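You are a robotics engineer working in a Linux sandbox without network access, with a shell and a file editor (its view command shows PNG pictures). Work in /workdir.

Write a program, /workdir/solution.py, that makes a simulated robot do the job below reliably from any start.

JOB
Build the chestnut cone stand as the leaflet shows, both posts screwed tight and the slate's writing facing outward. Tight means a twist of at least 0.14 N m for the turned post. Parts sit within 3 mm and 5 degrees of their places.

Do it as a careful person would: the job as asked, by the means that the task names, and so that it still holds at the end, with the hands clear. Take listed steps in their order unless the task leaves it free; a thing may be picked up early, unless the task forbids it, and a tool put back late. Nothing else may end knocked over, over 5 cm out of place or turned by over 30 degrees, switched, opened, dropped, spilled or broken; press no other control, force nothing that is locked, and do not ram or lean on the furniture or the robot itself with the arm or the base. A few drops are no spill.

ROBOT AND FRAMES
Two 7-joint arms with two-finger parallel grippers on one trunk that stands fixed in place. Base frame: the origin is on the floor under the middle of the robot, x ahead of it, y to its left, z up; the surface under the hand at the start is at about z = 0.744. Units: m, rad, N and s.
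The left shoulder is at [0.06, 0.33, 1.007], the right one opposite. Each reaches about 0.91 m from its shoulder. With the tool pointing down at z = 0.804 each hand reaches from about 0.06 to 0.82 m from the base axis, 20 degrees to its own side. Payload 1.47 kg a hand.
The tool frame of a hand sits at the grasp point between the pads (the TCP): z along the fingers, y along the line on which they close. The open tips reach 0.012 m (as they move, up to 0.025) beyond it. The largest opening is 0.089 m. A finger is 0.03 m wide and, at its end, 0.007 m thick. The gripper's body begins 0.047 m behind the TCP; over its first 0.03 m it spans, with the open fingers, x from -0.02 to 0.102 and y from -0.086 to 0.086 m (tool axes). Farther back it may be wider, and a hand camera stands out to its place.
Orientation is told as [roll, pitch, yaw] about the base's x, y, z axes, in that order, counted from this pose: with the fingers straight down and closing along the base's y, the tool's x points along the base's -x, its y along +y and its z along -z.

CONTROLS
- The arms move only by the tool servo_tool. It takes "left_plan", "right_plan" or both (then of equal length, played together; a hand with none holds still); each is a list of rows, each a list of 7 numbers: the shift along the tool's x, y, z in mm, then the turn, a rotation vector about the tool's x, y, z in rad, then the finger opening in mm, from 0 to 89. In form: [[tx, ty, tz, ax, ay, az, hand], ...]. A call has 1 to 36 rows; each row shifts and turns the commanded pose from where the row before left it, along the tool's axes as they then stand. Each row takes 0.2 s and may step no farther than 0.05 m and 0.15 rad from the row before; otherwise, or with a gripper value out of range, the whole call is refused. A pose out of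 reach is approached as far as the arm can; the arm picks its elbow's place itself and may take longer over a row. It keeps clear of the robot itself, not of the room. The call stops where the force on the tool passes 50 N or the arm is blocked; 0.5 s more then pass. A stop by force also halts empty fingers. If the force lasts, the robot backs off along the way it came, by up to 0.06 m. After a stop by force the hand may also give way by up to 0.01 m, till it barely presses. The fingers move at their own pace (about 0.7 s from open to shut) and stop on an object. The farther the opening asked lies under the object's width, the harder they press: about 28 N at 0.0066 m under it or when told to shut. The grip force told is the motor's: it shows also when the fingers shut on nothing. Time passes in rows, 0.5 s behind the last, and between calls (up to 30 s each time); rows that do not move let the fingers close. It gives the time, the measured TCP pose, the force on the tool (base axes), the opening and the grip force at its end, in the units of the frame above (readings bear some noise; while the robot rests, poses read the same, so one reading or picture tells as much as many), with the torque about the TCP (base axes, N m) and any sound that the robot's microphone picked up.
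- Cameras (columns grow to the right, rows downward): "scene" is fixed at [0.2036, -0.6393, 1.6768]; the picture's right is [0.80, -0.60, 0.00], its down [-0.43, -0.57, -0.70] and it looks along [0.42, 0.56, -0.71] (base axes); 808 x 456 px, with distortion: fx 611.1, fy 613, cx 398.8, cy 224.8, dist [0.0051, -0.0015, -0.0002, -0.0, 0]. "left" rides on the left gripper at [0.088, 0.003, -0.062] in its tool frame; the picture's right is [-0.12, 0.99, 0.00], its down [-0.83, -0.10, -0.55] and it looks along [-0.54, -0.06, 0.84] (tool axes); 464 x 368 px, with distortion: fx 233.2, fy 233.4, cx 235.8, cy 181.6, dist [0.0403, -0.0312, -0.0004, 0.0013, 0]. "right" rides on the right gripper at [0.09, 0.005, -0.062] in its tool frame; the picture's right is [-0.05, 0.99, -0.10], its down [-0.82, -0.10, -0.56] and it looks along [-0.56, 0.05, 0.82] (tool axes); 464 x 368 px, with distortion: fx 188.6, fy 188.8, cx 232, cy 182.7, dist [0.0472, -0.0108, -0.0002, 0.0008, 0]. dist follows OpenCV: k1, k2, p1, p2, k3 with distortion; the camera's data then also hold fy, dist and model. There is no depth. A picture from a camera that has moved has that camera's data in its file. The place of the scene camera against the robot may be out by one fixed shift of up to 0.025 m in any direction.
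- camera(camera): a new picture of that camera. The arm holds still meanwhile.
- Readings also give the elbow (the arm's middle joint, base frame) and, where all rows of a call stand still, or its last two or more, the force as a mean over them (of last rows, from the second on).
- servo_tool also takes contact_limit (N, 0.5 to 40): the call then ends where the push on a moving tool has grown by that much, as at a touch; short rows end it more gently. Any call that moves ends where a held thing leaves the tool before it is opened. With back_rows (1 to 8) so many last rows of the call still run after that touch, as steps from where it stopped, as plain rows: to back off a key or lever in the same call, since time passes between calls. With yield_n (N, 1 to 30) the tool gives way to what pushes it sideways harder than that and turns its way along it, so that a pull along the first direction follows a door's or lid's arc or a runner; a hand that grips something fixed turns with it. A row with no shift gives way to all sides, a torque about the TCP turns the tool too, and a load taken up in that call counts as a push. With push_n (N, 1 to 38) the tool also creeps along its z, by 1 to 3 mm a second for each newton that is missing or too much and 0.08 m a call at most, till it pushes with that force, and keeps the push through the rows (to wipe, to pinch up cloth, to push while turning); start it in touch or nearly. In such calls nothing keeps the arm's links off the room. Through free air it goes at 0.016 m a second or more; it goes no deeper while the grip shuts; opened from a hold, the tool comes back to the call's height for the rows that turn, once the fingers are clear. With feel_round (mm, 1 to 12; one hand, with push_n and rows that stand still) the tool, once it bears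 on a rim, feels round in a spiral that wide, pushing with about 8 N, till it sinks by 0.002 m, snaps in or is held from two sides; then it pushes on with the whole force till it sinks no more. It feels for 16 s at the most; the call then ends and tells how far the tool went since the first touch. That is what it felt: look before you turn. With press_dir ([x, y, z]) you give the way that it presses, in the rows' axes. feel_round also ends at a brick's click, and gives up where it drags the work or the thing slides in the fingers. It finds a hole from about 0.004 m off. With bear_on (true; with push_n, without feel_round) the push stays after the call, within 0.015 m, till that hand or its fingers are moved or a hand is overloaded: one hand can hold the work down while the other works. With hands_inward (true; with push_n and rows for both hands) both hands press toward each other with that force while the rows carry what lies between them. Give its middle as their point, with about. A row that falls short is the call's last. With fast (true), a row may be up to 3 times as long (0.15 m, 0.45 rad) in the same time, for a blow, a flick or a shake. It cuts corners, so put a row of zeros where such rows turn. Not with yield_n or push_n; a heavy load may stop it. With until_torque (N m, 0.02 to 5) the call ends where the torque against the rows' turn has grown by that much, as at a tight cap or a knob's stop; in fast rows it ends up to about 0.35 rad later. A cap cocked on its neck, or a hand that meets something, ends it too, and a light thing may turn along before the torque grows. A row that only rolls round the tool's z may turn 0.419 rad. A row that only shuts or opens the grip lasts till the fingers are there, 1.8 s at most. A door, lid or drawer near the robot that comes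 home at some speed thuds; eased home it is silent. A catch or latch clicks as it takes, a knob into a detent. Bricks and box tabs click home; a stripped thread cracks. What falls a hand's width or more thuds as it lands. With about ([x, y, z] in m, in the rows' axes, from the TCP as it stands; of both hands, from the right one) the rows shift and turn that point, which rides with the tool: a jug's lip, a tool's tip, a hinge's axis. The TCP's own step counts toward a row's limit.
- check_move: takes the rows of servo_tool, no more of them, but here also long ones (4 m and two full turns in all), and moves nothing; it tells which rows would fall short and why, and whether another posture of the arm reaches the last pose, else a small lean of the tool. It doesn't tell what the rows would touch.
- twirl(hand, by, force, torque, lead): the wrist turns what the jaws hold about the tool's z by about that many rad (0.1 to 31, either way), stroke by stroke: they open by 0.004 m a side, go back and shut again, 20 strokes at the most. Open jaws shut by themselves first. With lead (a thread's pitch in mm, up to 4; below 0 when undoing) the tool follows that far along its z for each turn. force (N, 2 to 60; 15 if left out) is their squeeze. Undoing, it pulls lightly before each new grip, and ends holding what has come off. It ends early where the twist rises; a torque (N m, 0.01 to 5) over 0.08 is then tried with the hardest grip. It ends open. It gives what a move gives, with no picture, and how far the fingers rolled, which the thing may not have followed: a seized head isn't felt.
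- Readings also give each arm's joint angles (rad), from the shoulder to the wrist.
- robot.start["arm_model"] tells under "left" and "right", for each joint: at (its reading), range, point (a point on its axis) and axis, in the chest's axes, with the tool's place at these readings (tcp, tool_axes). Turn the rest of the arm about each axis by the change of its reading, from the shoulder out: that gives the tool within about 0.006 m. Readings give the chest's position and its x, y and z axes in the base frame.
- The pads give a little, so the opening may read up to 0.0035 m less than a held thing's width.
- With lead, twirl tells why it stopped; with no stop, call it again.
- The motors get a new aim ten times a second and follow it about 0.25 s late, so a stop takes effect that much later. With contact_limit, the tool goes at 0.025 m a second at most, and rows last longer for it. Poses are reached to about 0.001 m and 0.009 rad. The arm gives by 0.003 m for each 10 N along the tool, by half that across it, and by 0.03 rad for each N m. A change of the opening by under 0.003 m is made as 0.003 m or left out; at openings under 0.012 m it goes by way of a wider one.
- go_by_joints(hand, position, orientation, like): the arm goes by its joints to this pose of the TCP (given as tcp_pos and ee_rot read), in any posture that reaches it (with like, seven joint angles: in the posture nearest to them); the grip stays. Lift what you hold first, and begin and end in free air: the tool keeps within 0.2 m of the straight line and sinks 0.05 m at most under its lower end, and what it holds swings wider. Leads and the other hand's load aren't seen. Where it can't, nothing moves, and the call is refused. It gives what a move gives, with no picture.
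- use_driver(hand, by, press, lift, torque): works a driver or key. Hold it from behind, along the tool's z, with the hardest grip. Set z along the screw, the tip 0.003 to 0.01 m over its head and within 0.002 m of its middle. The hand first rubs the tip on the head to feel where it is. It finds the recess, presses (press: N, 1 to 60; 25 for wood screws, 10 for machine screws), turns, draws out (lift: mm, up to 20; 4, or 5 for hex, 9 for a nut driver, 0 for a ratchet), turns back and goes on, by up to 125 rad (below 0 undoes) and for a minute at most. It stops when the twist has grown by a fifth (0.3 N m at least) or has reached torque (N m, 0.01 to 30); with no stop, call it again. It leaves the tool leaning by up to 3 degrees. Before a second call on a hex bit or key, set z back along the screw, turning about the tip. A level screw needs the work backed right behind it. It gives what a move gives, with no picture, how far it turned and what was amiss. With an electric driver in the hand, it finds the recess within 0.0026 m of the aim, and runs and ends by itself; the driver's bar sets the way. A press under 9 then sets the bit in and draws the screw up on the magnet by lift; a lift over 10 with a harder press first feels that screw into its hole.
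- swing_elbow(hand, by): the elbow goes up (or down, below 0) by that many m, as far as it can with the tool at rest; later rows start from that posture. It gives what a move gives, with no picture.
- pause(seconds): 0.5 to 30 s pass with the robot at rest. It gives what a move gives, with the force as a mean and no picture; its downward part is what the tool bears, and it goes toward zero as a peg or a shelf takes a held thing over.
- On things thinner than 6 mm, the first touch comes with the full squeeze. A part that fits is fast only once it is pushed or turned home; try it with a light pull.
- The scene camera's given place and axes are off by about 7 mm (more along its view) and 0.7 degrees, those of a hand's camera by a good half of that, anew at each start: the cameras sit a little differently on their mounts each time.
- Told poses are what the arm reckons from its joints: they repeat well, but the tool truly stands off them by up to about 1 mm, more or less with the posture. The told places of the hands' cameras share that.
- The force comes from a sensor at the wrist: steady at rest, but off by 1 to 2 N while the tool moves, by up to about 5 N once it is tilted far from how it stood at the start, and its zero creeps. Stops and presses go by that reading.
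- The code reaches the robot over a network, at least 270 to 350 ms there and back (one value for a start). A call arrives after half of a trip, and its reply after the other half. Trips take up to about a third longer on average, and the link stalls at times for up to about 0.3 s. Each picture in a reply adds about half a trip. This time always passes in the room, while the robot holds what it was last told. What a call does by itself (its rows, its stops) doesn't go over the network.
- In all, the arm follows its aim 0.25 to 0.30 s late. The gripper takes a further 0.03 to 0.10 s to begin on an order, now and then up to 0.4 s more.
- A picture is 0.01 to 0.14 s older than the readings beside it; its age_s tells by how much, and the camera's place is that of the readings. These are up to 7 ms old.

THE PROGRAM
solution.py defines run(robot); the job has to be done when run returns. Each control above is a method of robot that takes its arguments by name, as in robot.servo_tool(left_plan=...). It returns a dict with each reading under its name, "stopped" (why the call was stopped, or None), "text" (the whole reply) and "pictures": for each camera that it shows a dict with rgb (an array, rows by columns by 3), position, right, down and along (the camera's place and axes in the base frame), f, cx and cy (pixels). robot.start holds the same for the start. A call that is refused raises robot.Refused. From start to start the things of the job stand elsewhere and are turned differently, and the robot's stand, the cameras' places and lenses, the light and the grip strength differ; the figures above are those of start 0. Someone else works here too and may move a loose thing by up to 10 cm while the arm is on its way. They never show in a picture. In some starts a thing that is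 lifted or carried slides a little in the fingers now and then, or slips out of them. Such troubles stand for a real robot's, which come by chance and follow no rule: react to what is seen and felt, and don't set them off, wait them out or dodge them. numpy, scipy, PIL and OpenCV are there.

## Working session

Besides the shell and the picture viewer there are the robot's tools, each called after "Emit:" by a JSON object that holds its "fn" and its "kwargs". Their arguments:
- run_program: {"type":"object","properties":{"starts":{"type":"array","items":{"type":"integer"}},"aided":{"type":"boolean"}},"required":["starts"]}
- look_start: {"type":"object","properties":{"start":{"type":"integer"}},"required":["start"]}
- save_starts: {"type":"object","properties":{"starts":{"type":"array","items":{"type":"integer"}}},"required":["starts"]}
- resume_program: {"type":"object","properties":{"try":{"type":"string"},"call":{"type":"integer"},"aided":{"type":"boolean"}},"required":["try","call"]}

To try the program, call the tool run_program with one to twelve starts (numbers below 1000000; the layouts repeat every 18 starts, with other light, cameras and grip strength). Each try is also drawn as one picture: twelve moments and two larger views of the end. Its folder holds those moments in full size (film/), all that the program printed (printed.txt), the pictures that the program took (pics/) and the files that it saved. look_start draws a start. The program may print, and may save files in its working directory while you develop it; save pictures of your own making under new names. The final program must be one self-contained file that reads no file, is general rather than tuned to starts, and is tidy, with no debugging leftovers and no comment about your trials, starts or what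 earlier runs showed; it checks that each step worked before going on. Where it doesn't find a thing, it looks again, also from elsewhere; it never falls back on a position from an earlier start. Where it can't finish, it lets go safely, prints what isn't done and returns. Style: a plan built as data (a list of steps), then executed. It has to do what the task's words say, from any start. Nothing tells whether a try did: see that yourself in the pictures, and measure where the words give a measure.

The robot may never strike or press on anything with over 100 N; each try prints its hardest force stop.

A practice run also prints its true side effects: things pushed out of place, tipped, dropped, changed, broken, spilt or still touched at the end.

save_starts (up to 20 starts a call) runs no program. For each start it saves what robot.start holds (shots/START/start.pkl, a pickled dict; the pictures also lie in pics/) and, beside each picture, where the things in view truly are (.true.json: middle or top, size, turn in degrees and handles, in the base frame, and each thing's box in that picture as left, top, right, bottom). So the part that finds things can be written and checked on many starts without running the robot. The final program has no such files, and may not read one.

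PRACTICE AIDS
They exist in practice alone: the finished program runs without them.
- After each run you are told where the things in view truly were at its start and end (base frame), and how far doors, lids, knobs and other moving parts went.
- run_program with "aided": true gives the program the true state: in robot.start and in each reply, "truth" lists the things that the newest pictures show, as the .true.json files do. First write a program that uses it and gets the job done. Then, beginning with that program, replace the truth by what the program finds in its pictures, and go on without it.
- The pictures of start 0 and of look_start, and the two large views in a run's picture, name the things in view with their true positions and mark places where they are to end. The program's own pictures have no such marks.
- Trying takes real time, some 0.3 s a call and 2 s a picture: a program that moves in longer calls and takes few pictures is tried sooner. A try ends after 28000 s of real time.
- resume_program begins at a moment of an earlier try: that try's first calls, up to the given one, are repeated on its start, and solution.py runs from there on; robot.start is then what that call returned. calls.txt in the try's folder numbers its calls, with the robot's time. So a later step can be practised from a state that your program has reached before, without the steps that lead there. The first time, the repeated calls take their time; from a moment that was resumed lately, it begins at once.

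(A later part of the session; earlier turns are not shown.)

```bash
cd /workdir && cat src/e_scene.py
```

```text
# ---------------------------------------------------------------- knowing where things are

class Scene:
    """The arms, the room and the things, and the ways to look at them."""

    def __init__(self, robot):
        link = Link(robot)
        self.arms = [Arm('left', 1, link, self), Arm('right', -1, link, self)]
        self.room, self.foot, self.things = Room(), Foot(1.0), []

    def all(self, kind):
        return [thing for thing in self.things if isinstance(thing, kind)]

    def loose(self, kind):
        return [thing for thing in self.all(kind) if thing.base is not self.foot]

    def fitted(self, kind):
        return [thing for thing in self.all(kind) if thing.base is self.foot]

    def free_seats(self, kind):
        return [seat for seat in kind.seats if not any(thing.seat is seat for thing in self.fitted(kind))]

    def seat_pose(self, seat):
        return self.foot.pose @ self.foot.sized(seat)

    def viewpoints(self, arm, target, distance, directions, rolls):
        """Postures that show the target from these directions (cost, azimuth, slant), the cheapest first."""
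        found = []
        for (cost, azimuth, slant), roll in product(directions, rolls):
            eye = shift(*target) @ turn(Z, azimuth) @ turn(Y, slant) @ turn(Z, roll - azimuth) @ shift(z=distance)
            effort, joints = arm.posture(eye @ DOWN @ inv(arm.camera.gaze), arm.joints)
            if joints is not None:
                found.append((cost + effort, joints))
        room = arm.clearance(np.reshape([joints for _, joints in found], (-1, 7)), hand_balls(OPEN), arm.obstacles())
        return sorted((option for option, free in zip(found, room) if free > 25), key=lambda option: option[0])

    def take_up(self, options):
        """Sends a hand to the first of the viewpoints (arm, posture) that it can get to; gives that arm or None."""
        for arm, joints in options:
            with suppress(Setback):
                arm.other.park()
                arm.go(joints)
                arm.grip(OPEN)
                return arm
        return None

    def face(self, thing, sides, slant, distance=230, lower=0):
        """Points a free hand's camera at a thing, from as near to one of the sides and the slant as it gets."""
        target = thing.centre - lower * UP
        wishes = unit(np.array(sides) * [1, 1, 0]) * np.sin(slant) + UP * np.cos(slant)
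        angles = np.vstack([[0, 0], grid(circle(12), [0.3, 0.55, 0.8, 1.05])])
        rays = (spin(Z, angles[:, 0]) @ spin(Y, angles[:, 1]))[:, :, Z]
        costs, options = 4 * cdist(rays, wishes).min(1), []
        for arm in (arm for arm in self.arms if not arm.held):
            sight = target + rays[:, None] * np.arange(70, distance, 20)[:, None]
            blocked = gap(arm.obstacles(thing, thing.base), sight, 0) < 0
            directions = np.c_[costs + 3 * blocked, angles][costs < 5]
            for extra in (0, 70):
                found = self.viewpoints(arm, target, distance + extra, directions, circle(8))
                options += [(cost + extra / 100, arm, joints) for cost, joints in found[:6:2]]
        return self.take_up(option[1:] for option in sorted(options, key=lambda option: option[0])[:4])

    def inspect(self, thing, side, slant):
        if not (arm := self.face(thing, [side], slant)):
            raise Setback(f'no hand can get a view of the {thing.name}')
        return arm.look()

    def survey(self, spots=((490, 280), (780, 280))):
        """Pictures of the whole table from above; each hand takes the spots on its own side."""
        views = []
        for arm, (x, y) in product(self.arms, spots):
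            target = (x, np.copysign(y, arm.shoulder[Y]), self.room.table)
            options = self.viewpoints(arm, target, 410, [(0, 0, 0), (3, pi, 0.3)], [-pi / 2, pi / 2])
            if self.take_up((arm, joints) for _, joints in options):
                views.append(arm.look())
        return views

    def tour(self, arm, target, count=5):
        """Pictures of a point from poses that differ as much as the arm's reach allows."""
        options = self.viewpoints(arm, target, 280, grid([0], circle(8), [0.35, 0.7]), circle(8))
        joints = np.reshape([option[1] for option in options], (-1, 7))
        joints = joints[arm.tool(joints)[:, Z, 3] > self.room.table + 125]
        poses, novelty, chosen = arm.tool(joints), np.full(len(joints), 9.0), []
        for _ in range(min(count, len(joints))):
            best = np.argmax(novelty - awkwardness(joints))
            distance, angle = apart(poses[best], poses)
            novelty = np.minimum(novelty, angle + distance / 300)
            chosen.append(joints[best])
        chosen.sort(key=lambda posture: posture[6])
        return [arm.look() for posture in chosen if self.take_up([(arm, posture)])]

    def find_foot(self, views):
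        """Finds the foot, and from it the kit's scale, the table's height and the cameras' seats."""
        self.room.front, self.room.back = table_extent(views, self.room.table)
        self.foot.pose = guesses(self.foot, np.eye(4), self.room.table, views, [], self.room.back)[0][1]
        return self.calibrate(views)

    def calibrate(self, views):
        calibrate(self.foot, views, self.things)
        if agreement(self.foot, views, self.things)[0] < 0.7:
            return False
        self.room.table = self.foot.pose[Z, 3]
        self.room.front, self.room.back = table_extent(views, self.room.table)
        self.things = [self.foot]
        return True

    def sightings(self, thing, views):
        """Yields (merit, pose) for a thing: flat on the table, then flat on the foot, at a seat, or lying askew."""
        starts = [(0.8, self.seat_pose(seat)) for seat in self.free_seats(type(thing))]
        for level, rest in product((self.room.table, self.foot.centre[Z]), thing.rests):
            found = []
            for score, thing.pose in guesses(thing, rest, level, views, self.things, self.room.back):
                if score > 0.35:
                    starts.append((score - 0.12, thing.pose))
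                    found.append((score + fit(thing, views, self.things)[0], thing.pose))
            yield from found
            if any(merit > 1.75 for merit, _ in found):
                return
        for score, thing.pose in starts if thing.seats else []:
            yield score + fit(thing, views, self.things, (8, 8, 8, 0.15, 0.15, 0.1))[0], thing.pose

    def find(self, kind, views):
        """Looks for one more thing of this kind; tells whether it is there."""
        thing = kind(self.foot.scale)
        merit, thing.pose = max(self.sightings(thing, views), key=lambda found: found[0], default=(0, None))
        if merit > 1.3:
            self.things.append(thing)
        return merit > 1.3

    def find_missing(self, views):
        """Looks for whatever of the kit is not known; tells whether all of it is known now."""
        for kind, count in KIT.items():
            if kind is Slate and self.all(Holder) and not self.all(Slate):
                slate = Slate(self.foot.scale)
                slate.base, slate.seat = self.all(Holder)[0], Holder.groove
                if agreement(slate, views, self.things, 2.5)[0] > 0.35:
                    self.things.append(slate)
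            while len(self.all(kind)) < count and self.find(kind, views):
                pass
        return all(len(self.all(kind)) == count for kind, count in KIT.items())

    def learn(self):
        """Finds everything for the first time."""
        for arm in self.arms:
            arm.park()
        self.things = []
        views = self.survey()
        if not self.find_foot(views):
            views += self.survey(SECOND_LOOK)
            if not self.find_foot(views):
                raise Setback('the foot was not found')
        self.find_missing(views)
        close = [view for arm in self.arms[::-1] for view in self.tour(arm, self.foot.centre)]
        if not self.calibrate(views + close):
            self.things = []
            raise Setback('the pictures of the foot do not agree')
        self.complete(views)

    def complete(self, views):
        if not self.find_missing(views):
            self.find_missing(views + self.survey(SECOND_LOOK))

    def relearn(self):
        """Looks over the table again, and finds anew whatever is not where it was."""
        views = self.survey()
        if fit(self.foot, views, self.things)[0] < 0.6:
            self.foot.pose = guesses(self.foot, np.eye(4), self.room.table, views, [], self.room.back)[0][1]
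            fit(self.foot, views, self.things)
        for thing in self.things[1:]:
            share, count = agreement(thing, views, self.things, 2.5)
            if count > 20 and share < (0.3 if thing.base else 0.6):
                self.things.remove(thing)
        self.complete(views)

    def confirm(self, thing, views):
        """Refits a thing in close pictures, checks that its neighbours are in place, and tells how far it was off."""
        thing = thing.base or thing
        before = thing.pose
        share, count = fit(thing, views, self.things, spread=(3, 3, 0, 0, 0, 0.03))
        if count < 12:
            thing.pose = before
        elif share < 0.55:
            thing.pose = before
            raise Setback(f'the {thing.name} is not where it was')
        for other in self.things[1:]:
            if not other.base and all(other is not arm.held for arm in self.arms):
                share, count = agreement(other, views, self.things, 5)
                if count > 35 and share < 0.3 and norm(other.centre - thing.centre) < 200:
                    raise Setback(f'the {other.name} is not where it was')
        distance, angle = apart(before, thing.pose)
        return distance + 60 * angle

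    def free_spots(self, radius, wish, besides, count=3):
        """Places on the table with so much room round them, the nearest to the wish first."""
        spots = grid(np.arange(420, 701, 20), np.arange(-500, 501, 20), [self.room.table])
        room = np.minimum.reduce([gap([thing for thing in self.things if thing is not besides], spots[:, None], 0),
                                  spots[:, X] - 40 - np.interp(spots[:, Y], TABLE_Y, self.room.front),
                                  np.interp(spots[:, Y], TABLE_Y, self.room.back) - spots[:, X]])
        spots, chosen = spots[room > radius], []
        for spot in spots[np.argsort(norm(spots[:, :2] - wish, axis=1))]:
            if len(chosen) < count and all(norm(spot - other) > 70 for other in chosen):
                chosen.append(spot)
        return chosen


KIT = {Rail: 1, Holder: 1, Slate: 1, Cone: 3, Post: 2}  # besides the foot, in the order of looking for them
SECOND_LOOK = ((480, 60), (720, 60), (600, 480))
```

```bash
cd /workdir && cat src/f_handling.py
```

```text
# ---------------------------------------------------------------- grasps

# pose: of the tool, in the thing's frame; opening: on the way in and out; width: in the grip; out: the way to lift
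Grasp = namedtuple('Grasp', 'cost pose opening width out')
# pose: where the thing is let go; rise: the way from there to where it comes in from
Target = namedtuple('Target', 'cost pose rise')
Transfer = namedtuple('Transfer', 'cost arm thing grasp joints')

HOVER = shift(z=-75)  # from a grasp back to where the hand looks at the thing once more
BACK = shift(z=-55)  # from letting go back to where the fingers are clear


def pinch(site, floor, opening, width, depths):
    """The tool pose that grips at a site (z along the fingers), as deep as the floor allows; None if too shallow."""
    corners = place(site, grid([-FINGER_HALF_WIDTH, FINGER_HALF_WIDTH], [-1, 1], [0]) * [1, (opening + width) / 4 + 5, 1])
    depth = min((corners[:, Z].min() - floor) / max(-site[Z, Z], 1e-3), depths[1])
    return site @ shift(z=depth - tip_length(width)) if depth >= depths[0] else None


def beside_axis(thing, height):
    """A frame on a round thing's axis: x along the axis, z as far upward as it can be."""
    axis = thing.pose[:3, Z]
    across = unit(np.cross(UP + [1e-3, 0, 0], axis))
    return frame(np.c_[axis, across, np.cross(axis, across)], thing.point(0, 0, height))


def sites(origin, pitches, leans=(0,)):
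    """Grip sites (pitch, lean, pose) from above a frame, with the fingers closing along its y."""
    return [(pitch, lean, origin @ turn(X, radians(lean)) @ turn(Y, radians(pitch)) @ turn(Z, flip) @ DOWN)
            for pitch, lean, flip in product(pitches, leans, (0, pi))]


def as_grasps(thing, rows):
    return [Grasp(cost, inv(thing.pose) @ tool, opening, width, UP)
            for cost, tool, opening, width in rows if tool is not None]


def post_side_grasps(post):
    width, rows = 24 * post.scale, []
    floor = post.centre[Z] - width / 2 + 1.5
    for height, room in product((52, 66), (22, 9)):
        for pitch, lean, site in sites(beside_axis(post, height), range(-50, 51, 10), (0, -12, 12)):
            cost = abs(pitch - 35) / 40 + abs(lean) / 8 + (height > 60) * 0.2 + (room < 20) * 0.5
            least = 4 - FINGER_HALF_WIDTH * np.tan(radians(abs(pitch))) * 0.7
            rows.append((cost, pinch(site, floor, width + room, width, (least, 18)), width + room, width))
    return as_grasps(post, rows)


def post_top_grasps(post):
    width = 24 * post.scale
    return [Grasp(0, shift(z=85 * post.scale - 14) @ turn(Z, yaw) @ DOWN, width + 26, width, UP) for yaw in circle(12)]


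def cone_grasps(cone):
    rows, lying = [], cone.pose[Z, Z] < 0.7
    leans = (0, -10, 10, -20, 20, -28, 28, -35, 35) if lying else range(-180, 180, 20)
    for height in (140, 130, 116, 100):
        for pitch, lean, site in sites(beside_axis(cone, height), (-45, -30, -20, -10, 0, 10, 20, 35, 55), leans):
            width = 2 * cone.radius(height + FINGER_HALF_WIDTH / np.cos(radians(pitch)) / cone.scale) * cone.scale
            cost = (140 - height) / 40 + abs(pitch - 15) / 40 + lying * abs(lean) / 20
            opening = width + (7 if lying and abs(lean) > 25 else 10)
            rows.append((cost, pinch(site, cone.pose[Z, 3] - 1, opening, width, (4, 16)), opening, width))
    return as_grasps(cone, rows)


def rail_web_grasps(rail, pitches):
    """Grips on the wood between two of the big holes."""
    rows, floor = [], rail.pose[Z, 3] + 1.5
    width = 80 * rail.scale - 2 * np.sqrt((22.7 * rail.scale) ** 2 - 13 ** 2)
    for x in (-40, 40):
        origin = frame(rail.pose[:3, :3], rail.point(x, 0, 12)) @ turn(Z, pi / 2)
        for pitch, _, site in sites(origin, pitches):
            rows.append((abs(pitch) / 15, pinch(site, floor, width, width, (-9, 12)), width + 16, width))
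    return as_grasps(rail, rows)


def rail_grasps(rail):
    """Grips that are firm enough to carry the rail."""
    rows, floor, width = [], rail.pose[Z, 3] + 1.5, 58 * rail.scale
    for x in (0, -30, 30):
        for pitch, _, site in sites(frame(rail.pose[:3, :3], rail.point(x, 0, 12)), (0, -10, 10, -20, 20)):
            rows.append((abs(pitch) / 15 + abs(x) / 30, pinch(site, floor, width, width, (0, 12)), width + 14, width))
    return as_grasps(rail, rows) + rail_web_grasps(rail, (0, -8, 8, -15, 15))


def slate_grasps(slate):
    """Grips over the upper edge. Far from the shoulder the slate is drawn out of its holder leaning."""
    grasps, width = [], 7 * slate.scale
    for x, lean in product((0, -35, 35), (0, -6, 6, -12, 12, -18, 18, -24, 24)):
        leaning = turn(X, radians(lean))
        for pitch, _, site in sites(shift(x * slate.scale, 0, 60 * slate.scale), (0, -15, 15, -30, 30)):
            tool = pinch(site, 60 * slate.scale - 26 - abs(pitch) / 8, width, width, (0, 30))
            cost = abs(pitch) / 30 + abs(lean) / 6 + abs(x) / 50
            grasps.append(Grasp(cost, leaning @ tool, 30 + 1.7 * abs(lean), width, (slate.pose @ leaning)[:3, Z]))
    return grasps


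def hold_of(thing, grasp):
    """The thing's pose in the tool frame once it is gripped; a slate takes on the lean of the fingers."""
    if isinstance(thing, Slate) and grasp.width < 20:
        out = grasp.out @ thing.pose[:3, :3]
        return inv(grasp.pose) @ turn(X, np.arctan2(-out[Y], out[Z]))
    return inv(grasp.pose)


# ---------------------------------------------------------------- planning a transfer

def cheapest(options, price, limit=150):
    """The best result of price(*option), whose first item is a cost that is never under the option's own."""
    best = None
    for option in islice(sorted((o for o in options if o[0] < np.inf), key=lambda o: o[0]), limit):
        if best and option[0] > best[0] - 0.1:
            break
        result = price(*option)
        if result and (not best or result[0] < best[0]):
            best = result
    return best


def crowding(arm, thing, pose, tools, opening):
    """A cost for how near the hand comes at these tool poses to other things; endless if it would touch one."""
    balls = hand_balls(opening)
    centres, radii = place(tools, balls[:, :3]), balls[:, 3]
    own = thing.distance(place(thing.pose @ inv(pose), centres)) - radii
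    room = gap(arm.obstacles(thing), centres, radii).min()
    if min(room, own.min(), gap([arm.scene.room], centres, radii).min()) < 1:
        return np.inf
    return max(10 - room, 0) ** 2 / 40


def plan_placing(arm, thing, hold, opening, start, targets):
    """The best target with its cost, the poses that carry a thing to above it and the postures from there on."""
    def price(cost, target, joints):
        tool = target.pose @ inv(hold)
        above = shift(*target.rise) @ tool
        inward = np.concatenate([line(above, tool, 10), line(tool, tool @ BACK, 10)])
        cost += crowding(arm, thing, target.pose, inward[-7:], opening)
        balls = hand_balls(opening)
        if cost == np.inf or gap(obstacles, place(inward, balls[:, :3]), balls[:, 3]).min() < 1:
            return None
        path = arm.servo_path(joints, line(tool, above, 30))
        if path is None or arm.clearance(joints, balls, obstacles) < 1:
            return None
        carriage = arm.carriage(start, path[-1], arm.tool_balls(opening, (thing, hold)), obstacles, inward[::2])
        return carriage and (cost, target, *carriage)
    obstacles, options = arm.obstacles(thing), []
    for target in targets:
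        effort, joints = arm.posture(target.pose @ inv(hold), start)
        options.append((target.cost + effort, target, joints))
    return cheapest(options, price)


def plan_picking(arm, thing, grasp, joints, lift=70):
    """The extra cost of a grasp and the postures before it and after lifting, or None if it cannot be made."""
    tool = thing.pose @ grasp.pose
    cost = crowding(arm, thing, thing.pose, line(tool @ HOVER, tool, 8), grasp.opening)
    if cost == np.inf or arm.clearance(joints, hand_balls(grasp.opening), arm.obstacles()) < 1:
        return None
    paths = [arm.servo_path(joints, line(tool, end, 40)) for end in (tool @ HOVER, shift(*lift * grasp.out) @ tool)]
    return None if any(path is None for path in paths) else (cost, paths[0][-1], paths[1][-1])


def reachable(arms, things, grasps_of):
    """Options (cost, arm, thing, grasp, posture) for all the grasps that an arm can reach."""
    options = []
    for thing in things:
        for grasp, arm in product(grasps_of(thing), arms):
            effort, joints = arm.posture(thing.pose @ grasp.pose, arm.joints)
            if joints is not None:
                options.append((grasp.cost + effort, arm, thing, grasp, joints))
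    return options


def plan_transfer(arms, things, grasps_of, targets):
    """The best way to take one of the things so that it can be put at one of the targets, or None."""
    def price(cost, arm, thing, grasp, joints):
        picking = plan_picking(arm, thing, grasp, joints)
        placing = picking and plan_placing(
            arm, thing, hold_of(thing, grasp), release_opening(thing, grasp.width), picking[2], targets)
        return placing and Transfer(cost + picking[0] + max(placing[0] - 1, 0), arm, thing, grasp, picking[1])
    return cheapest(reachable(arms, things, grasps_of), price, 400)


def release_opening(thing, width):
    return width + {Post: 20, Rail: 12, Cone: 8, Slate: 6}[type(thing)]


# ---------------------------------------------------------------- taking and putting

def grasp_firmly(arm, thing, width):
    """Shuts the fingers on a thing; on a paper cone step by step, until they press with about 10 N."""
    if isinstance(thing, Cone):
        arm.grip(width + 1)
        while arm.squeeze < 7 and arm.opening > width - 16:
            arm.grip(arm.opening - (max((10 - arm.squeeze) / 2.2, 3) if arm.squeeze > 1 else 3.5))
    else:
        arm.grip(width - 16)
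    if arm.squeeze < 4 or arm.width < 2 or not -12 < arm.width - width < 5:
        raise Setback(f'the fingers did not close on the {thing.name}')


def reach_for(scene, plan):
    """Puts the open fingers round a thing as plan() says, after a last look from close by; gives the transfer."""
    for _ in range(3):
        transfer = plan()
        if not transfer:
            return None
        _, arm, thing, grasp, joints = transfer
        arm.other.park()
        arm.grip(min(arm.opening, grasp.opening))
        arm.go(joints)
        arm.grip(grasp.opening)
        if scene.confirm(thing, [arm.look()]) < 5:
            break
    tool = thing.pose @ grasp.pose
    arm.move(tool @ shift(z=-55))
    if arm.touch(tool, force=5, step=4) and apart(arm.pose, tool)[0] > 4:
        raise Setback(f'the fingers met something on their way to the {thing.name}')
    return transfer


def take(scene, plan, lift=70):
    """Takes a thing as plan() says; gives the arm that holds it, or None if there is no plan."""
    if not (transfer := reach_for(scene, plan)):
        return None
    _, arm, thing, grasp, _ = transfer
    tool = thing.pose @ grasp.pose
    grasp_firmly(arm, thing, grasp.width)
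    drift = (inv(tool) @ arm.pose)[:3, 3] * [1, 0, 1]
    arm.held, arm.hold = thing, shift(*-drift) @ hold_of(thing, grasp)
    thing.pose = arm.pose @ arm.hold
    if lift:
        arm.move(shift(*lift * grasp.out) @ tool, step=8)
    return arm


def check_hold(scene, arm, views):
    """Sees how the thing lies in the fingers now: it may have slid, most likely downward, or swung between the pads."""
    thing, tool = arm.held, arm.pose
    thing.pose = known = tool @ arm.hold
    before, count = agreement(thing, views, scene.things)
    slips = grid(range(-26, 27, 2), [0], range(-26, 27, 2), [0], 0.1 * np.sinh(np.linspace(-2.1, 2.1, 13)), [0])
    sinking, swing = np.maximum(slips[:, :3] @ -tool[Z, :3], 0), abs(slips[:, 4])
    doubt = 0.1 * sinking + 0.4 * norm(slips[:, :3] + np.outer(sinking, tool[Z, :3]), axis=1) + 22 * np.sqrt(swing)
    poses = tool @ nudge(slips) @ arm.hold
    thing.pose = poses[np.argmax(support(thing, poses, views) - doubt)]
    spread = (1.5, 1.5, 2, 0.02, 0.02, 0.01) if isinstance(thing, Rail) else (1, 0.3, 1.5, 0.003, 0.006, 0.003)
    after, _ = fit(thing, views, scene.things, spread, tool, (5, 3, 2))
    if count > 10 and after > max(before - 0.03, 0.45):
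        arm.hold = inv(tool) @ thing.pose
    else:
        thing.pose = known


def bring(arm, targets):
    """Carries the held thing to above the best of the targets, and gives that target."""
    arm.other.park()
    placing = plan_placing(arm, arm.held, arm.hold, release_opening(arm.held, arm.width), arm.joints, targets)
    if not placing:
        raise Setback(f'there is no way to bring the {arm.held.name} to its place')
    _, target, poses, onward = placing
    arm.sweep(poses)
    arm.held.pose, arm.claim = arm.pose @ arm.hold, onward[::-3]
    return target


def lower(scene, arm, goal, lookers, play=2.0):
    """Lowers the held thing until it touches down at goal(); where it is held up too early, looks and aims anew."""
    for attempt in range(4):
        views = [looker.look() for looker in lookers]
        check_hold(scene, arm, views)
        scene.confirm(scene.foot, views)
        home = goal() @ inv(arm.hold)
        height = (arm.pose - home)[Z, 3]
        if attempt and height < play:
            return
        way = goal()[:3, Z] if isinstance(arm.held, Slate) else UP
        above = shift(*(height + 7 * bool(attempt)) * way) @ home
        raised = shift(z=7 * bool(attempt)) @ arm.aim
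        arm.sweep(np.concatenate([line(arm.aim, raised, 4), line(raised, above, 5, 0.05)]))
        arm.touch(shift(*-4 * way) @ home, step=3 if attempt else 4)
        if (arm.pose - home)[Z, 3] < play:
            return
    raise Setback(f'the {arm.held.name} does not go down into its place')


def let_go(arm):
    thing = arm.held
    thing.pose, arm.held = arm.pose @ arm.hold, None
    arm.grip(release_opening(thing, arm.width + 2))
    arm.move(arm.aim @ BACK, step=10)
    return thing


def put_down(scene, arm, targets):
    """Sets the held thing on the table at one of the targets."""
    target = bring(arm, targets)
    lower(scene, arm, lambda: target.pose, [arm], play=4)
    let_go(arm).pose = target.pose


def table_targets(scene, thing, rest, wish, radius):
    """Places for a thing in this rest pose; a lying one is best turned with its lower end away from the robot."""
    return [Target(0.2 * rank + (1 + np.cos(yaw)) * rest[X, Z], shift(*spot) @ turn(Z, yaw) @ thing.sized(rest), 50 * UP)
            for rank, spot in enumerate(scene.free_spots(radius, wish, thing)) for yaw in circle(12)]


def fetch_nearer(scene, kind, grasps_of):
    """Lays a thing that cannot be brought to its place in one go where it can be gripped better."""
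    for thing in sorted(scene.loose(kind), key=lambda thing: -thing.centre[X]):
        targets = table_targets(scene, thing, kind.rests[0], (520, 0), 110)
        arm = take(scene, lambda: plan_transfer(scene.arms, [thing], grasps_of, targets))
        if arm:
            return put_down(scene, arm, targets)
    raise Setback(f'no {kind.name} can be gripped' if scene.loose(kind) else f'no {kind.name} was found')
```

```bash
cd /workdir && cat src/g_steps.py
```

```text
# ---------------------------------------------------------------- the steps

TIGHT = 0.2  # N m
FINGER_ROOM = 13.0  # from the middle of the shut fingers to a side that they are to push
THREAD = 5.0  # how far a post sinks while it is screwed in


def stretch(arm, pose):
    return norm(pose[:2, 3] - arm.shoulder[:2])


def least_stretch(scene, pose):
    return min(stretch(arm, pose) for arm in scene.arms)


def by_reach(scene, kind):
    """The free seats for a kind of part, in the order of their distance from the nearer shoulder."""
    return sorted(scene.free_seats(kind), key=lambda seat: least_stretch(scene, scene.seat_pose(seat)))


def at_a_seat(scene, kind, within):
    """A part that stands at a free seat but does not count as fitted, and that seat."""
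    pairs = ((thing, seat) for thing, seat in product(scene.loose(kind), scene.free_seats(kind))
             if apart(thing.pose, scene.seat_pose(seat))[0] < within and thing.pose[Z, Z] > 0.95)
    return next(pairs, (None, None))


def next_parts(scene, kind):
    """The loose parts of a kind; those that lie in the way on the foot come first."""
    if not scene.loose(kind):
        raise Setback(f'no {kind.name} was found')
    return [thing for thing in scene.loose(kind) if scene.foot.distance(thing.centre) < 25] or scene.loose(kind)


def insert(scene, arm, targets, sides, play=2.0):
    """Brings the held part into its seat while the other hand watches; gives the arms that see the seat."""
    target = bring(arm, targets)
    on_foot = inv(scene.foot.pose) @ target.pose
    watcher = scene.face(arm.held, sides, 0.95, lower=0.7 * target.rise[Z])
    lookers = [arm, watcher] if watcher else [arm]
    lower(scene, arm, lambda: scene.foot.pose @ on_foot, lookers, play)
    return lookers


def is_seated(scene, thing, seat, views):
    """Measures a part against its seat, and counts it as fitted if it is there."""
    fit(scene.foot, views, scene.things, spread=(3, 3, 0, 0, 0, 0.03))
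    thing.pose = goal = scene.seat_pose(seat)
    middle = thing.centre
    share, _ = fit(thing, views, scene.things, (1.5, 1.5, 3, 0.03, 0.03, 0 if isinstance(thing, (Post, Cone)) else 0.03))
    if share > 0.5 and norm(thing.centre - middle) < 3.5 and apart(goal, thing.pose)[1] < radians(4.5):
        thing.base, thing.seat = scene.foot, seat
    return thing.base is scene.foot


def check_seated(scene, thing, seat, lookers=()):
    """Checks a part in its seat from where the hands are and, in doubt, from both sides of the stand."""
    if lookers and is_seated(scene, thing, seat, [arm.look() for arm in lookers]):
        return lookers[-1].park()
    clear_hands(scene)
    if not is_seated(scene, thing, seat, [scene.inspect(thing, way * scene.foot.pose[:3, Y], 0.8) for way in (1, -1)]):
        raise Setback(f'the {thing.name} does not sit in its place')


def stand_post(scene, stud):
    """Stands a post on its brass end, where the hand that is to screw it in can take it from above."""
    arm = min(scene.arms, key=lambda arm: stretch(arm, scene.seat_pose(stud)))
    for _ in range(4):
        standing = [post for post in scene.loose(Post) if post.pose[Z, Z] > 0.9]
        if standing:
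            return standing[0]
        wish = 0.8 * scene.seat_pose(stud)[:2, 3] + 0.2 * np.array([480, arm.shoulder[Y]])
        targets = table_targets(scene, Post(scene.foot.scale), np.eye(4), wish, 60)
        targets = [target for target in targets if stretch(arm, target.pose) < 670]
        taker = take(scene, lambda: plan_transfer(scene.arms, next_parts(scene, Post), post_side_grasps, targets))
        if taker:
            put_down(scene, taker, targets)
        else:
            fetch_nearer(scene, Post, post_side_grasps)
    raise Setback('no post could be stood up')


def reach_post(scene, post):
    """Puts the open fingers round a post that stands on its stud, and gives that arm."""
    def price(cost, arm, thing, grasp, joints):
        picking = plan_picking(arm, thing, grasp, joints)
        return picking and Transfer(cost + picking[0], arm, thing, grasp, picking[1])
    if not (transfer := reach_for(scene, lambda: cheapest(reachable(scene.arms, [post], post_top_grasps), price))):
        raise Setback('no hand gets at the post')
    return transfer.arm


def screw_down(arm):
    """Turns the post between the fingers until it is tight, and draws the hand up off it."""
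    for _ in range(3):
        stopped = arm.command('twirl', hand=arm.name, by=25.0, force=15.0, lead=1.0, torque=TIGHT) or ''
        arm.opening = arm.width
        if stopped:
            break
    arm.grip(50)
    arm.move(shift(z=75) @ arm.aim)
    if 'twist' not in stopped:
        raise Setback('the post did not come tight')


def fit_post(scene):
    post, stud = at_a_seat(scene, Post, 9)
    if post:
        arm = reach_post(scene, post)
    else:
        stud = by_reach(scene, Post)[0]
        post = stand_post(scene, stud)
        start = scene.seat_pose(stud @ shift(z=THREAD))
        targets = [Target(0, start @ turn(Z, yaw), 40 * UP) for yaw in circle(12)]
        if not (arm := take(scene, lambda: plan_transfer(scene.arms, [post], post_top_grasps, targets))):
            raise Setback('no hand can bring the post to its stud')
        insert(scene, arm, targets, spin(Z, circle(12))[:, X], play=1.5)
        arm.other.park()
        post.pose, arm.held = start, None
    screw_down(arm)
    check_seated(scene, post, stud, [arm])


def slides_freely(scene, thing, poses, length, width):
    """Whether a flat thing can be slid through these poses without meeting another one or leaving the table."""
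    along, across = np.linspace(-length / 2, length / 2, 23), np.linspace(-width / 2, width / 2, 7)
    rims = place(poses, thing.scale * np.vstack([grid(along, across[::6], [10]), grid(along[::22], across, [10])]))
    room = gap([other for other in scene.things if thing not in (other, other.base)] + [scene.room], rims, 0)
    on_table = poses[-1, X, 3] > np.interp(poses[-1, Y, 3], TABLE_Y, scene.room.front) + 100
    return on_table and (room >= np.minimum(room[0] - 1 + np.arange(len(room)), 6)).all()


def plan_push(scene):
    """How to push the foot by one of its sides until a hand can work above each free stud; None if it is to stay."""
    def strain(pose):
        return max([686] + [least_stretch(scene, pose @ foot.sized(stud)) for stud in scene.free_seats(Post)])

    def price(cost, side, way):
        if not slides_freely(scene, foot, line(foot.pose, way @ foot.pose, 5), 340, 115):
            return None
        for (_, _, site), arm in product(sites(side, (0, -12, 12), (0, -8, -16, -22)), scene.arms):
            tool = pinch(site, scene.room.table + 14 * foot.scale, 0, 0, (-30, 30))
            joints = arm.posture(tool, arm.joints)[1]
            poses = np.concatenate([line(tool, way @ tool, 3), line(way @ tool, way @ tool @ BACK, 10)])
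            if joints is not None and crowding(arm, foot, foot.pose, line(tool @ BACK, tool, 8), 0) < np.inf:
                before, after = arm.servo_path(joints, line(tool, tool @ BACK, 20)), arm.servo_path(joints, poses)
                if before is not None and after is not None:
                    if arm.clearance(after, hand_balls(0), arm.obstacles(foot)).min() > 1:
                        return cost, arm, before[-1], tool, way
        return None
    foot, options = scene.foot, []
    if strain(foot.pose) < 698:
        return None
    for (yaw, half), length in product(zip(circle(4), (57.5, 170) * 2), range(5, 130, 5)):
        side = foot.pose @ turn(Z, yaw) @ shift(0, -half * foot.scale - FINGER_ROOM, 24 * foot.scale)
        gain = strain(foot.pose) - strain(shift(*length * side[:3, Y]) @ foot.pose) - length / 15
        if gain > 3:
            options.append((-gain, side, shift(*(length + FINGER_ROOM - 7) * side[:3, Y])))
    return cheapest(options, price)


def push_foot(scene):
    if not (push := plan_push(scene)):
        return
    _, arm, joints, tool, way = push
    arm.other.park()
    arm.go(joints)
    arm.grip(0)
    if scene.confirm(scene.foot, [arm.look()]) > 4 or arm.touch(tool, force=5) and apart(arm.pose, tool)[0] > 4:
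        raise Setback('the fingers did not get behind the foot')
    arm.touch(way @ tool, force=25)
    slack = shift(*-(FINGER_ROOM - 7) * unit(way[:3, 3]))
    scene.foot.pose = slack @ shift(*(arm.pose - tool)[:2, 3]) @ scene.foot.pose
    arm.move(slack @ arm.aim @ HOVER, step=10)
    arm.grip(OPEN)
    views = [arm.look(), scene.inspect(scene.foot, way[:3, 3], 0.3)]
    if fit(scene.foot, views, scene.things, reaches=(16, 12, 9, 6, 3, 2, 1.5))[0] < 0.6:
        raise Setback('the foot did not go where it was pushed')


def rail_targets(scene):
    return [Target(0, scene.seat_pose(Rail.seats[0]) @ turn(Z, yaw), 45 * UP) for yaw in (0, pi)]


def plan_slide(scene, rail):
    """The shortest slide over the table after which the rail can be gripped firmly: a transfer and an end pose."""
    start, pivot = rail.pose, shift(*rail.centre)
    others = [thing for thing in scene.things if thing is not rail]
    grips = sorted(reachable(scene.arms, [rail], lambda _: rail_web_grasps(rail, range(-48, 49, 8))), key=lambda o: o[0])
    grips = [(option, picking) for option in grips if (picking := plan_picking(*option[1:], lift=0))]
    moves = grid(range(-240, 21, 20), range(-300, 301, 25), radians(range(-45, 46, 15)))
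    for dx, dy, yaw in moves[np.argsort(norm(moves * [1, 1, 200], axis=1))]:
        end = shift(dx, dy) @ pivot @ turn(Z, yaw) @ inv(pivot) @ start
        poses = line(start, end, 10, 0.06)
        if least_stretch(scene, end) > 785 or not slides_freely(scene, rail, poses, 330, 58):
            continue
        rail.pose = shift(10) @ end
        onward = plan_transfer(scene.arms, [rail], rail_grasps, rail_targets(scene))
        rail.pose = start
        for (cost, arm, _, grasp, joints), picking in grips if onward else []:
            tools = np.concatenate([poses @ grasp.pose, line(end @ grasp.pose, end @ grasp.pose @ BACK, 20)])
            path = arm.servo_path(joints, tools)
            if path is not None and arm.clearance(path, hand_balls(grasp.opening), others).min() > 3:
                return Transfer(cost, arm, rail, grasp, picking[1]), end
    raise Setback('the rail cannot be brought into reach')


def slide_rail(scene, rail):
    transfer, end = plan_slide(scene, rail)
    arm = take(scene, lambda: transfer, lift=0)
    start = arm.aim @ inv(transfer.grasp.pose)
    arm.sweep(line(start, end, 8, 0.04) @ transfer.grasp.pose)
    let_go(arm).pose = end


def fit_rail(scene):
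    rail = next_parts(scene, Rail)[0]
    for _ in range(3):
        if arm := take(scene, lambda: plan_transfer(scene.arms, [rail], rail_grasps, rail_targets(scene))):
            break
        slide_rail(scene, rail)
    else:
        raise Setback('the rail did not come into reach')
    lookers = insert(scene, arm, rail_targets(scene), np.outer([1, -1], scene.foot.pose[:3, Y]), play=5)
    check_seated(scene, let_go(arm), Rail.seats[0], lookers)


def fit_cone(scene):
    cone, cup = at_a_seat(scene, Cone, 35)
    if cone:
        with suppress(Setback):
            return check_seated(scene, cone, cup)
    else:
        cup = by_reach(scene, Cone)[-1]
    targets = [Target(drop / 12, scene.seat_pose(cup) @ shift(z=drop) @ turn(Z, yaw), (140 * scene.foot.scale - drop) * UP)
               for yaw, drop in product(circle(24), (0, 12, 26))]
    for _ in range(3):
        cones = [cone] if cone else next_parts(scene, Cone)
        if arm := take(scene, lambda: plan_transfer(scene.arms, cones, cone_grasps, targets)):
            break
        fetch_nearer(scene, Cone, cone_grasps)
    else:
        raise Setback('no cone can be brought to the rail')
    lookers = insert(scene, arm, targets, np.outer([1, -1], scene.foot.pose[:3, Y]), play=3)
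    check_seated(scene, let_go(arm), cup, lookers)


def writing_on(slate, view, side, others):
    """How mottled a face of the slate looks (about 0.1 and more with writing), or None if it does not show."""
    points = grid(np.linspace(-48, 48, 49), [3.5 * side], np.linspace(20, 48, 15))
    spots = place(slate.pose, points * slate.scale)
    sight = unit(view.eye - spots)
    seen = view.shows(spots) & ~meets([other for other in others if other is not slate], spots, sight)
    if seen.mean() < 0.5 or np.mean(sight @ slate.pose[:3, Y]) * side < 0.3:
        return None
    light = sample(view.light, view.project(spots[seen])[0])
    return np.percentile(light, 93) - np.percentile(light, 25)


def read_slate(scene, slate):
    """Sees which face bears the writing, and turns the slate's frame so that this is its side of -y."""
    toward_robot = -1 if slate.pose[X, Y] > 0 else 1
    for side in (toward_robot, -toward_robot):
        view = scene.inspect(slate, side * slate.pose[:3, Y], 0.75)
        scene.confirm(slate, [view])
        mottling = writing_on(slate, view, side, scene.things)
        if mottling is not None:
            if (mottling > 0.07) == (side > 0):
                slate.seat = slate.seat @ turn(Z, pi)
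            return
    raise Setback('neither face of the slate could be seen')


def slate_targets(scene):
    """The slate with its lower edge in the slot's mouth, leaning outward so that the hand clears rail and cones."""
    poses = [(lean, scene.seat_pose(shift(0, -39.5, 21)) @ turn(X, radians(lean))) for lean in range(6, 22, 3)]
    return [Target(lean / 15, pose, 40 * pose[:3, Z]) for lean, pose in poses]


def right_slate(scene, arm):
    """Loosens the grip and draws the fingers up and inward, so that the slate comes upright and sinks into the slot."""
    slate, arm.held = arm.held, None
    arm.grip(13)
    tips = place(inv(arm.hold), [[0, 0, tip_length(13)]])[0]
    tops = scene.seat_pose(shift(0, -40, 72)) @ turn(X, radians(range(12, 27, 2))) @ shift(0, *-tips[1:]) @ inv(arm.hold)
    balls = hand_balls(13)
    top = tops[np.minimum(gap(arm.obstacles(slate), place(tops, balls[:, :3]), balls[:, 3]), 7).argmax()]
    inward = scene.foot.pose[:3, Y]
    arm.sweep(np.concatenate([line(arm.aim, top, 3), [shift(*sway * inward) @ top for sway in (2, 3, 3, 0, -2, -2, 0)]]))
    arm.move(top @ BACK, step=5)
    slate.pose = scene.seat_pose(Slate.seats[0])


def fit_slate(scene):
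    slate = next_parts(scene, Slate)[0]
    read_slate(scene, slate)
    if not (arm := take(scene, lambda: plan_transfer(scene.arms, [slate], slate_grasps, slate_targets(scene)))):
        raise Setback('no hand can bring the slate to the slot')
    lookers = insert(scene, arm, slate_targets(scene), [-scene.foot.pose[:3, Y]], play=2.2)
    right_slate(scene, arm)
    check_seated(scene, slate, Slate.seats[0], lookers)


def clear_hands(scene):
    with suppress(Setback):
        scene.arms[0].park()
    for arm in scene.arms[::-1]:
        arm.park()


# ---------------------------------------------------------------- the plan

def has(kind, count):
    return lambda scene: len(scene.fitted(kind)) >= count


Step = namedtuple('Step', 'name action done')

PLAN = [
    Step('find the parts', Scene.learn, lambda scene: scene.things),
    Step('bring the foot into reach', push_foot, lambda scene: scene.things and not plan_push(scene)),
    Step('screw in the first post', fit_post, has(Post, 1)),
    Step('screw in the second post', fit_post, has(Post, 2)),
    Step('lay the rail on the posts', fit_rail, has(Rail, 1)),
    Step('set in the first cone', fit_cone, has(Cone, 1)),
    Step('set in the second cone', fit_cone, has(Cone, 2)),
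    Step('set in the third cone', fit_cone, has(Cone, 3)),
    Step('stand the slate in the slot, its writing outward', fit_slate, has(Slate, 1)),
    Step('take the hands clear', clear_hands, lambda scene: all(arm.parked for arm in scene.arms)),
]
ATTEMPTS = 4


def free_hands(scene):
    """Puts down whatever is still held, and takes the hands up and away."""
    for arm in scene.arms:
        if thing := arm.held:
            put_down(scene, arm, table_targets(scene, thing, thing.rests[-1], arm.pose[:2, 3], 100))
        if arm.clearance(arm.joints, arm.tool_balls(), scene.things) < 15:
            arm.grip(max(arm.opening, arm.width + 8))
            arm.follow(line(arm.aim, arm.aim @ BACK, 10))
    clear_hands(scene)


def carry_out(scene, step, look_first):
    """Tries a step, after a fresh look at the table if need be; tells whether it went through."""
    try:
        if look_first:
            free_hands(scene)
            if scene.things:
                scene.relearn()
        step.action(scene)
    except Setback as setback:
        print(f'{step.name}: {setback}')
        return False
    return True


def run(robot):
    scene, attempts, went_well = Scene(robot), Counter(), True
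    while open_steps := [step for step in PLAN if not step.done(scene)]:
        attempts[open_steps[0]] += 1
        if attempts[open_steps[0]] > ATTEMPTS:
            with suppress(Setback):
                free_hands(scene)
            print('Not done:', '; '.join(step.name for step in PLAN if not step.done(scene))[:60])
            return
        went_well = carry_out(scene, open_steps[0], look_first=not went_well)
    print('The stand is built.')
```

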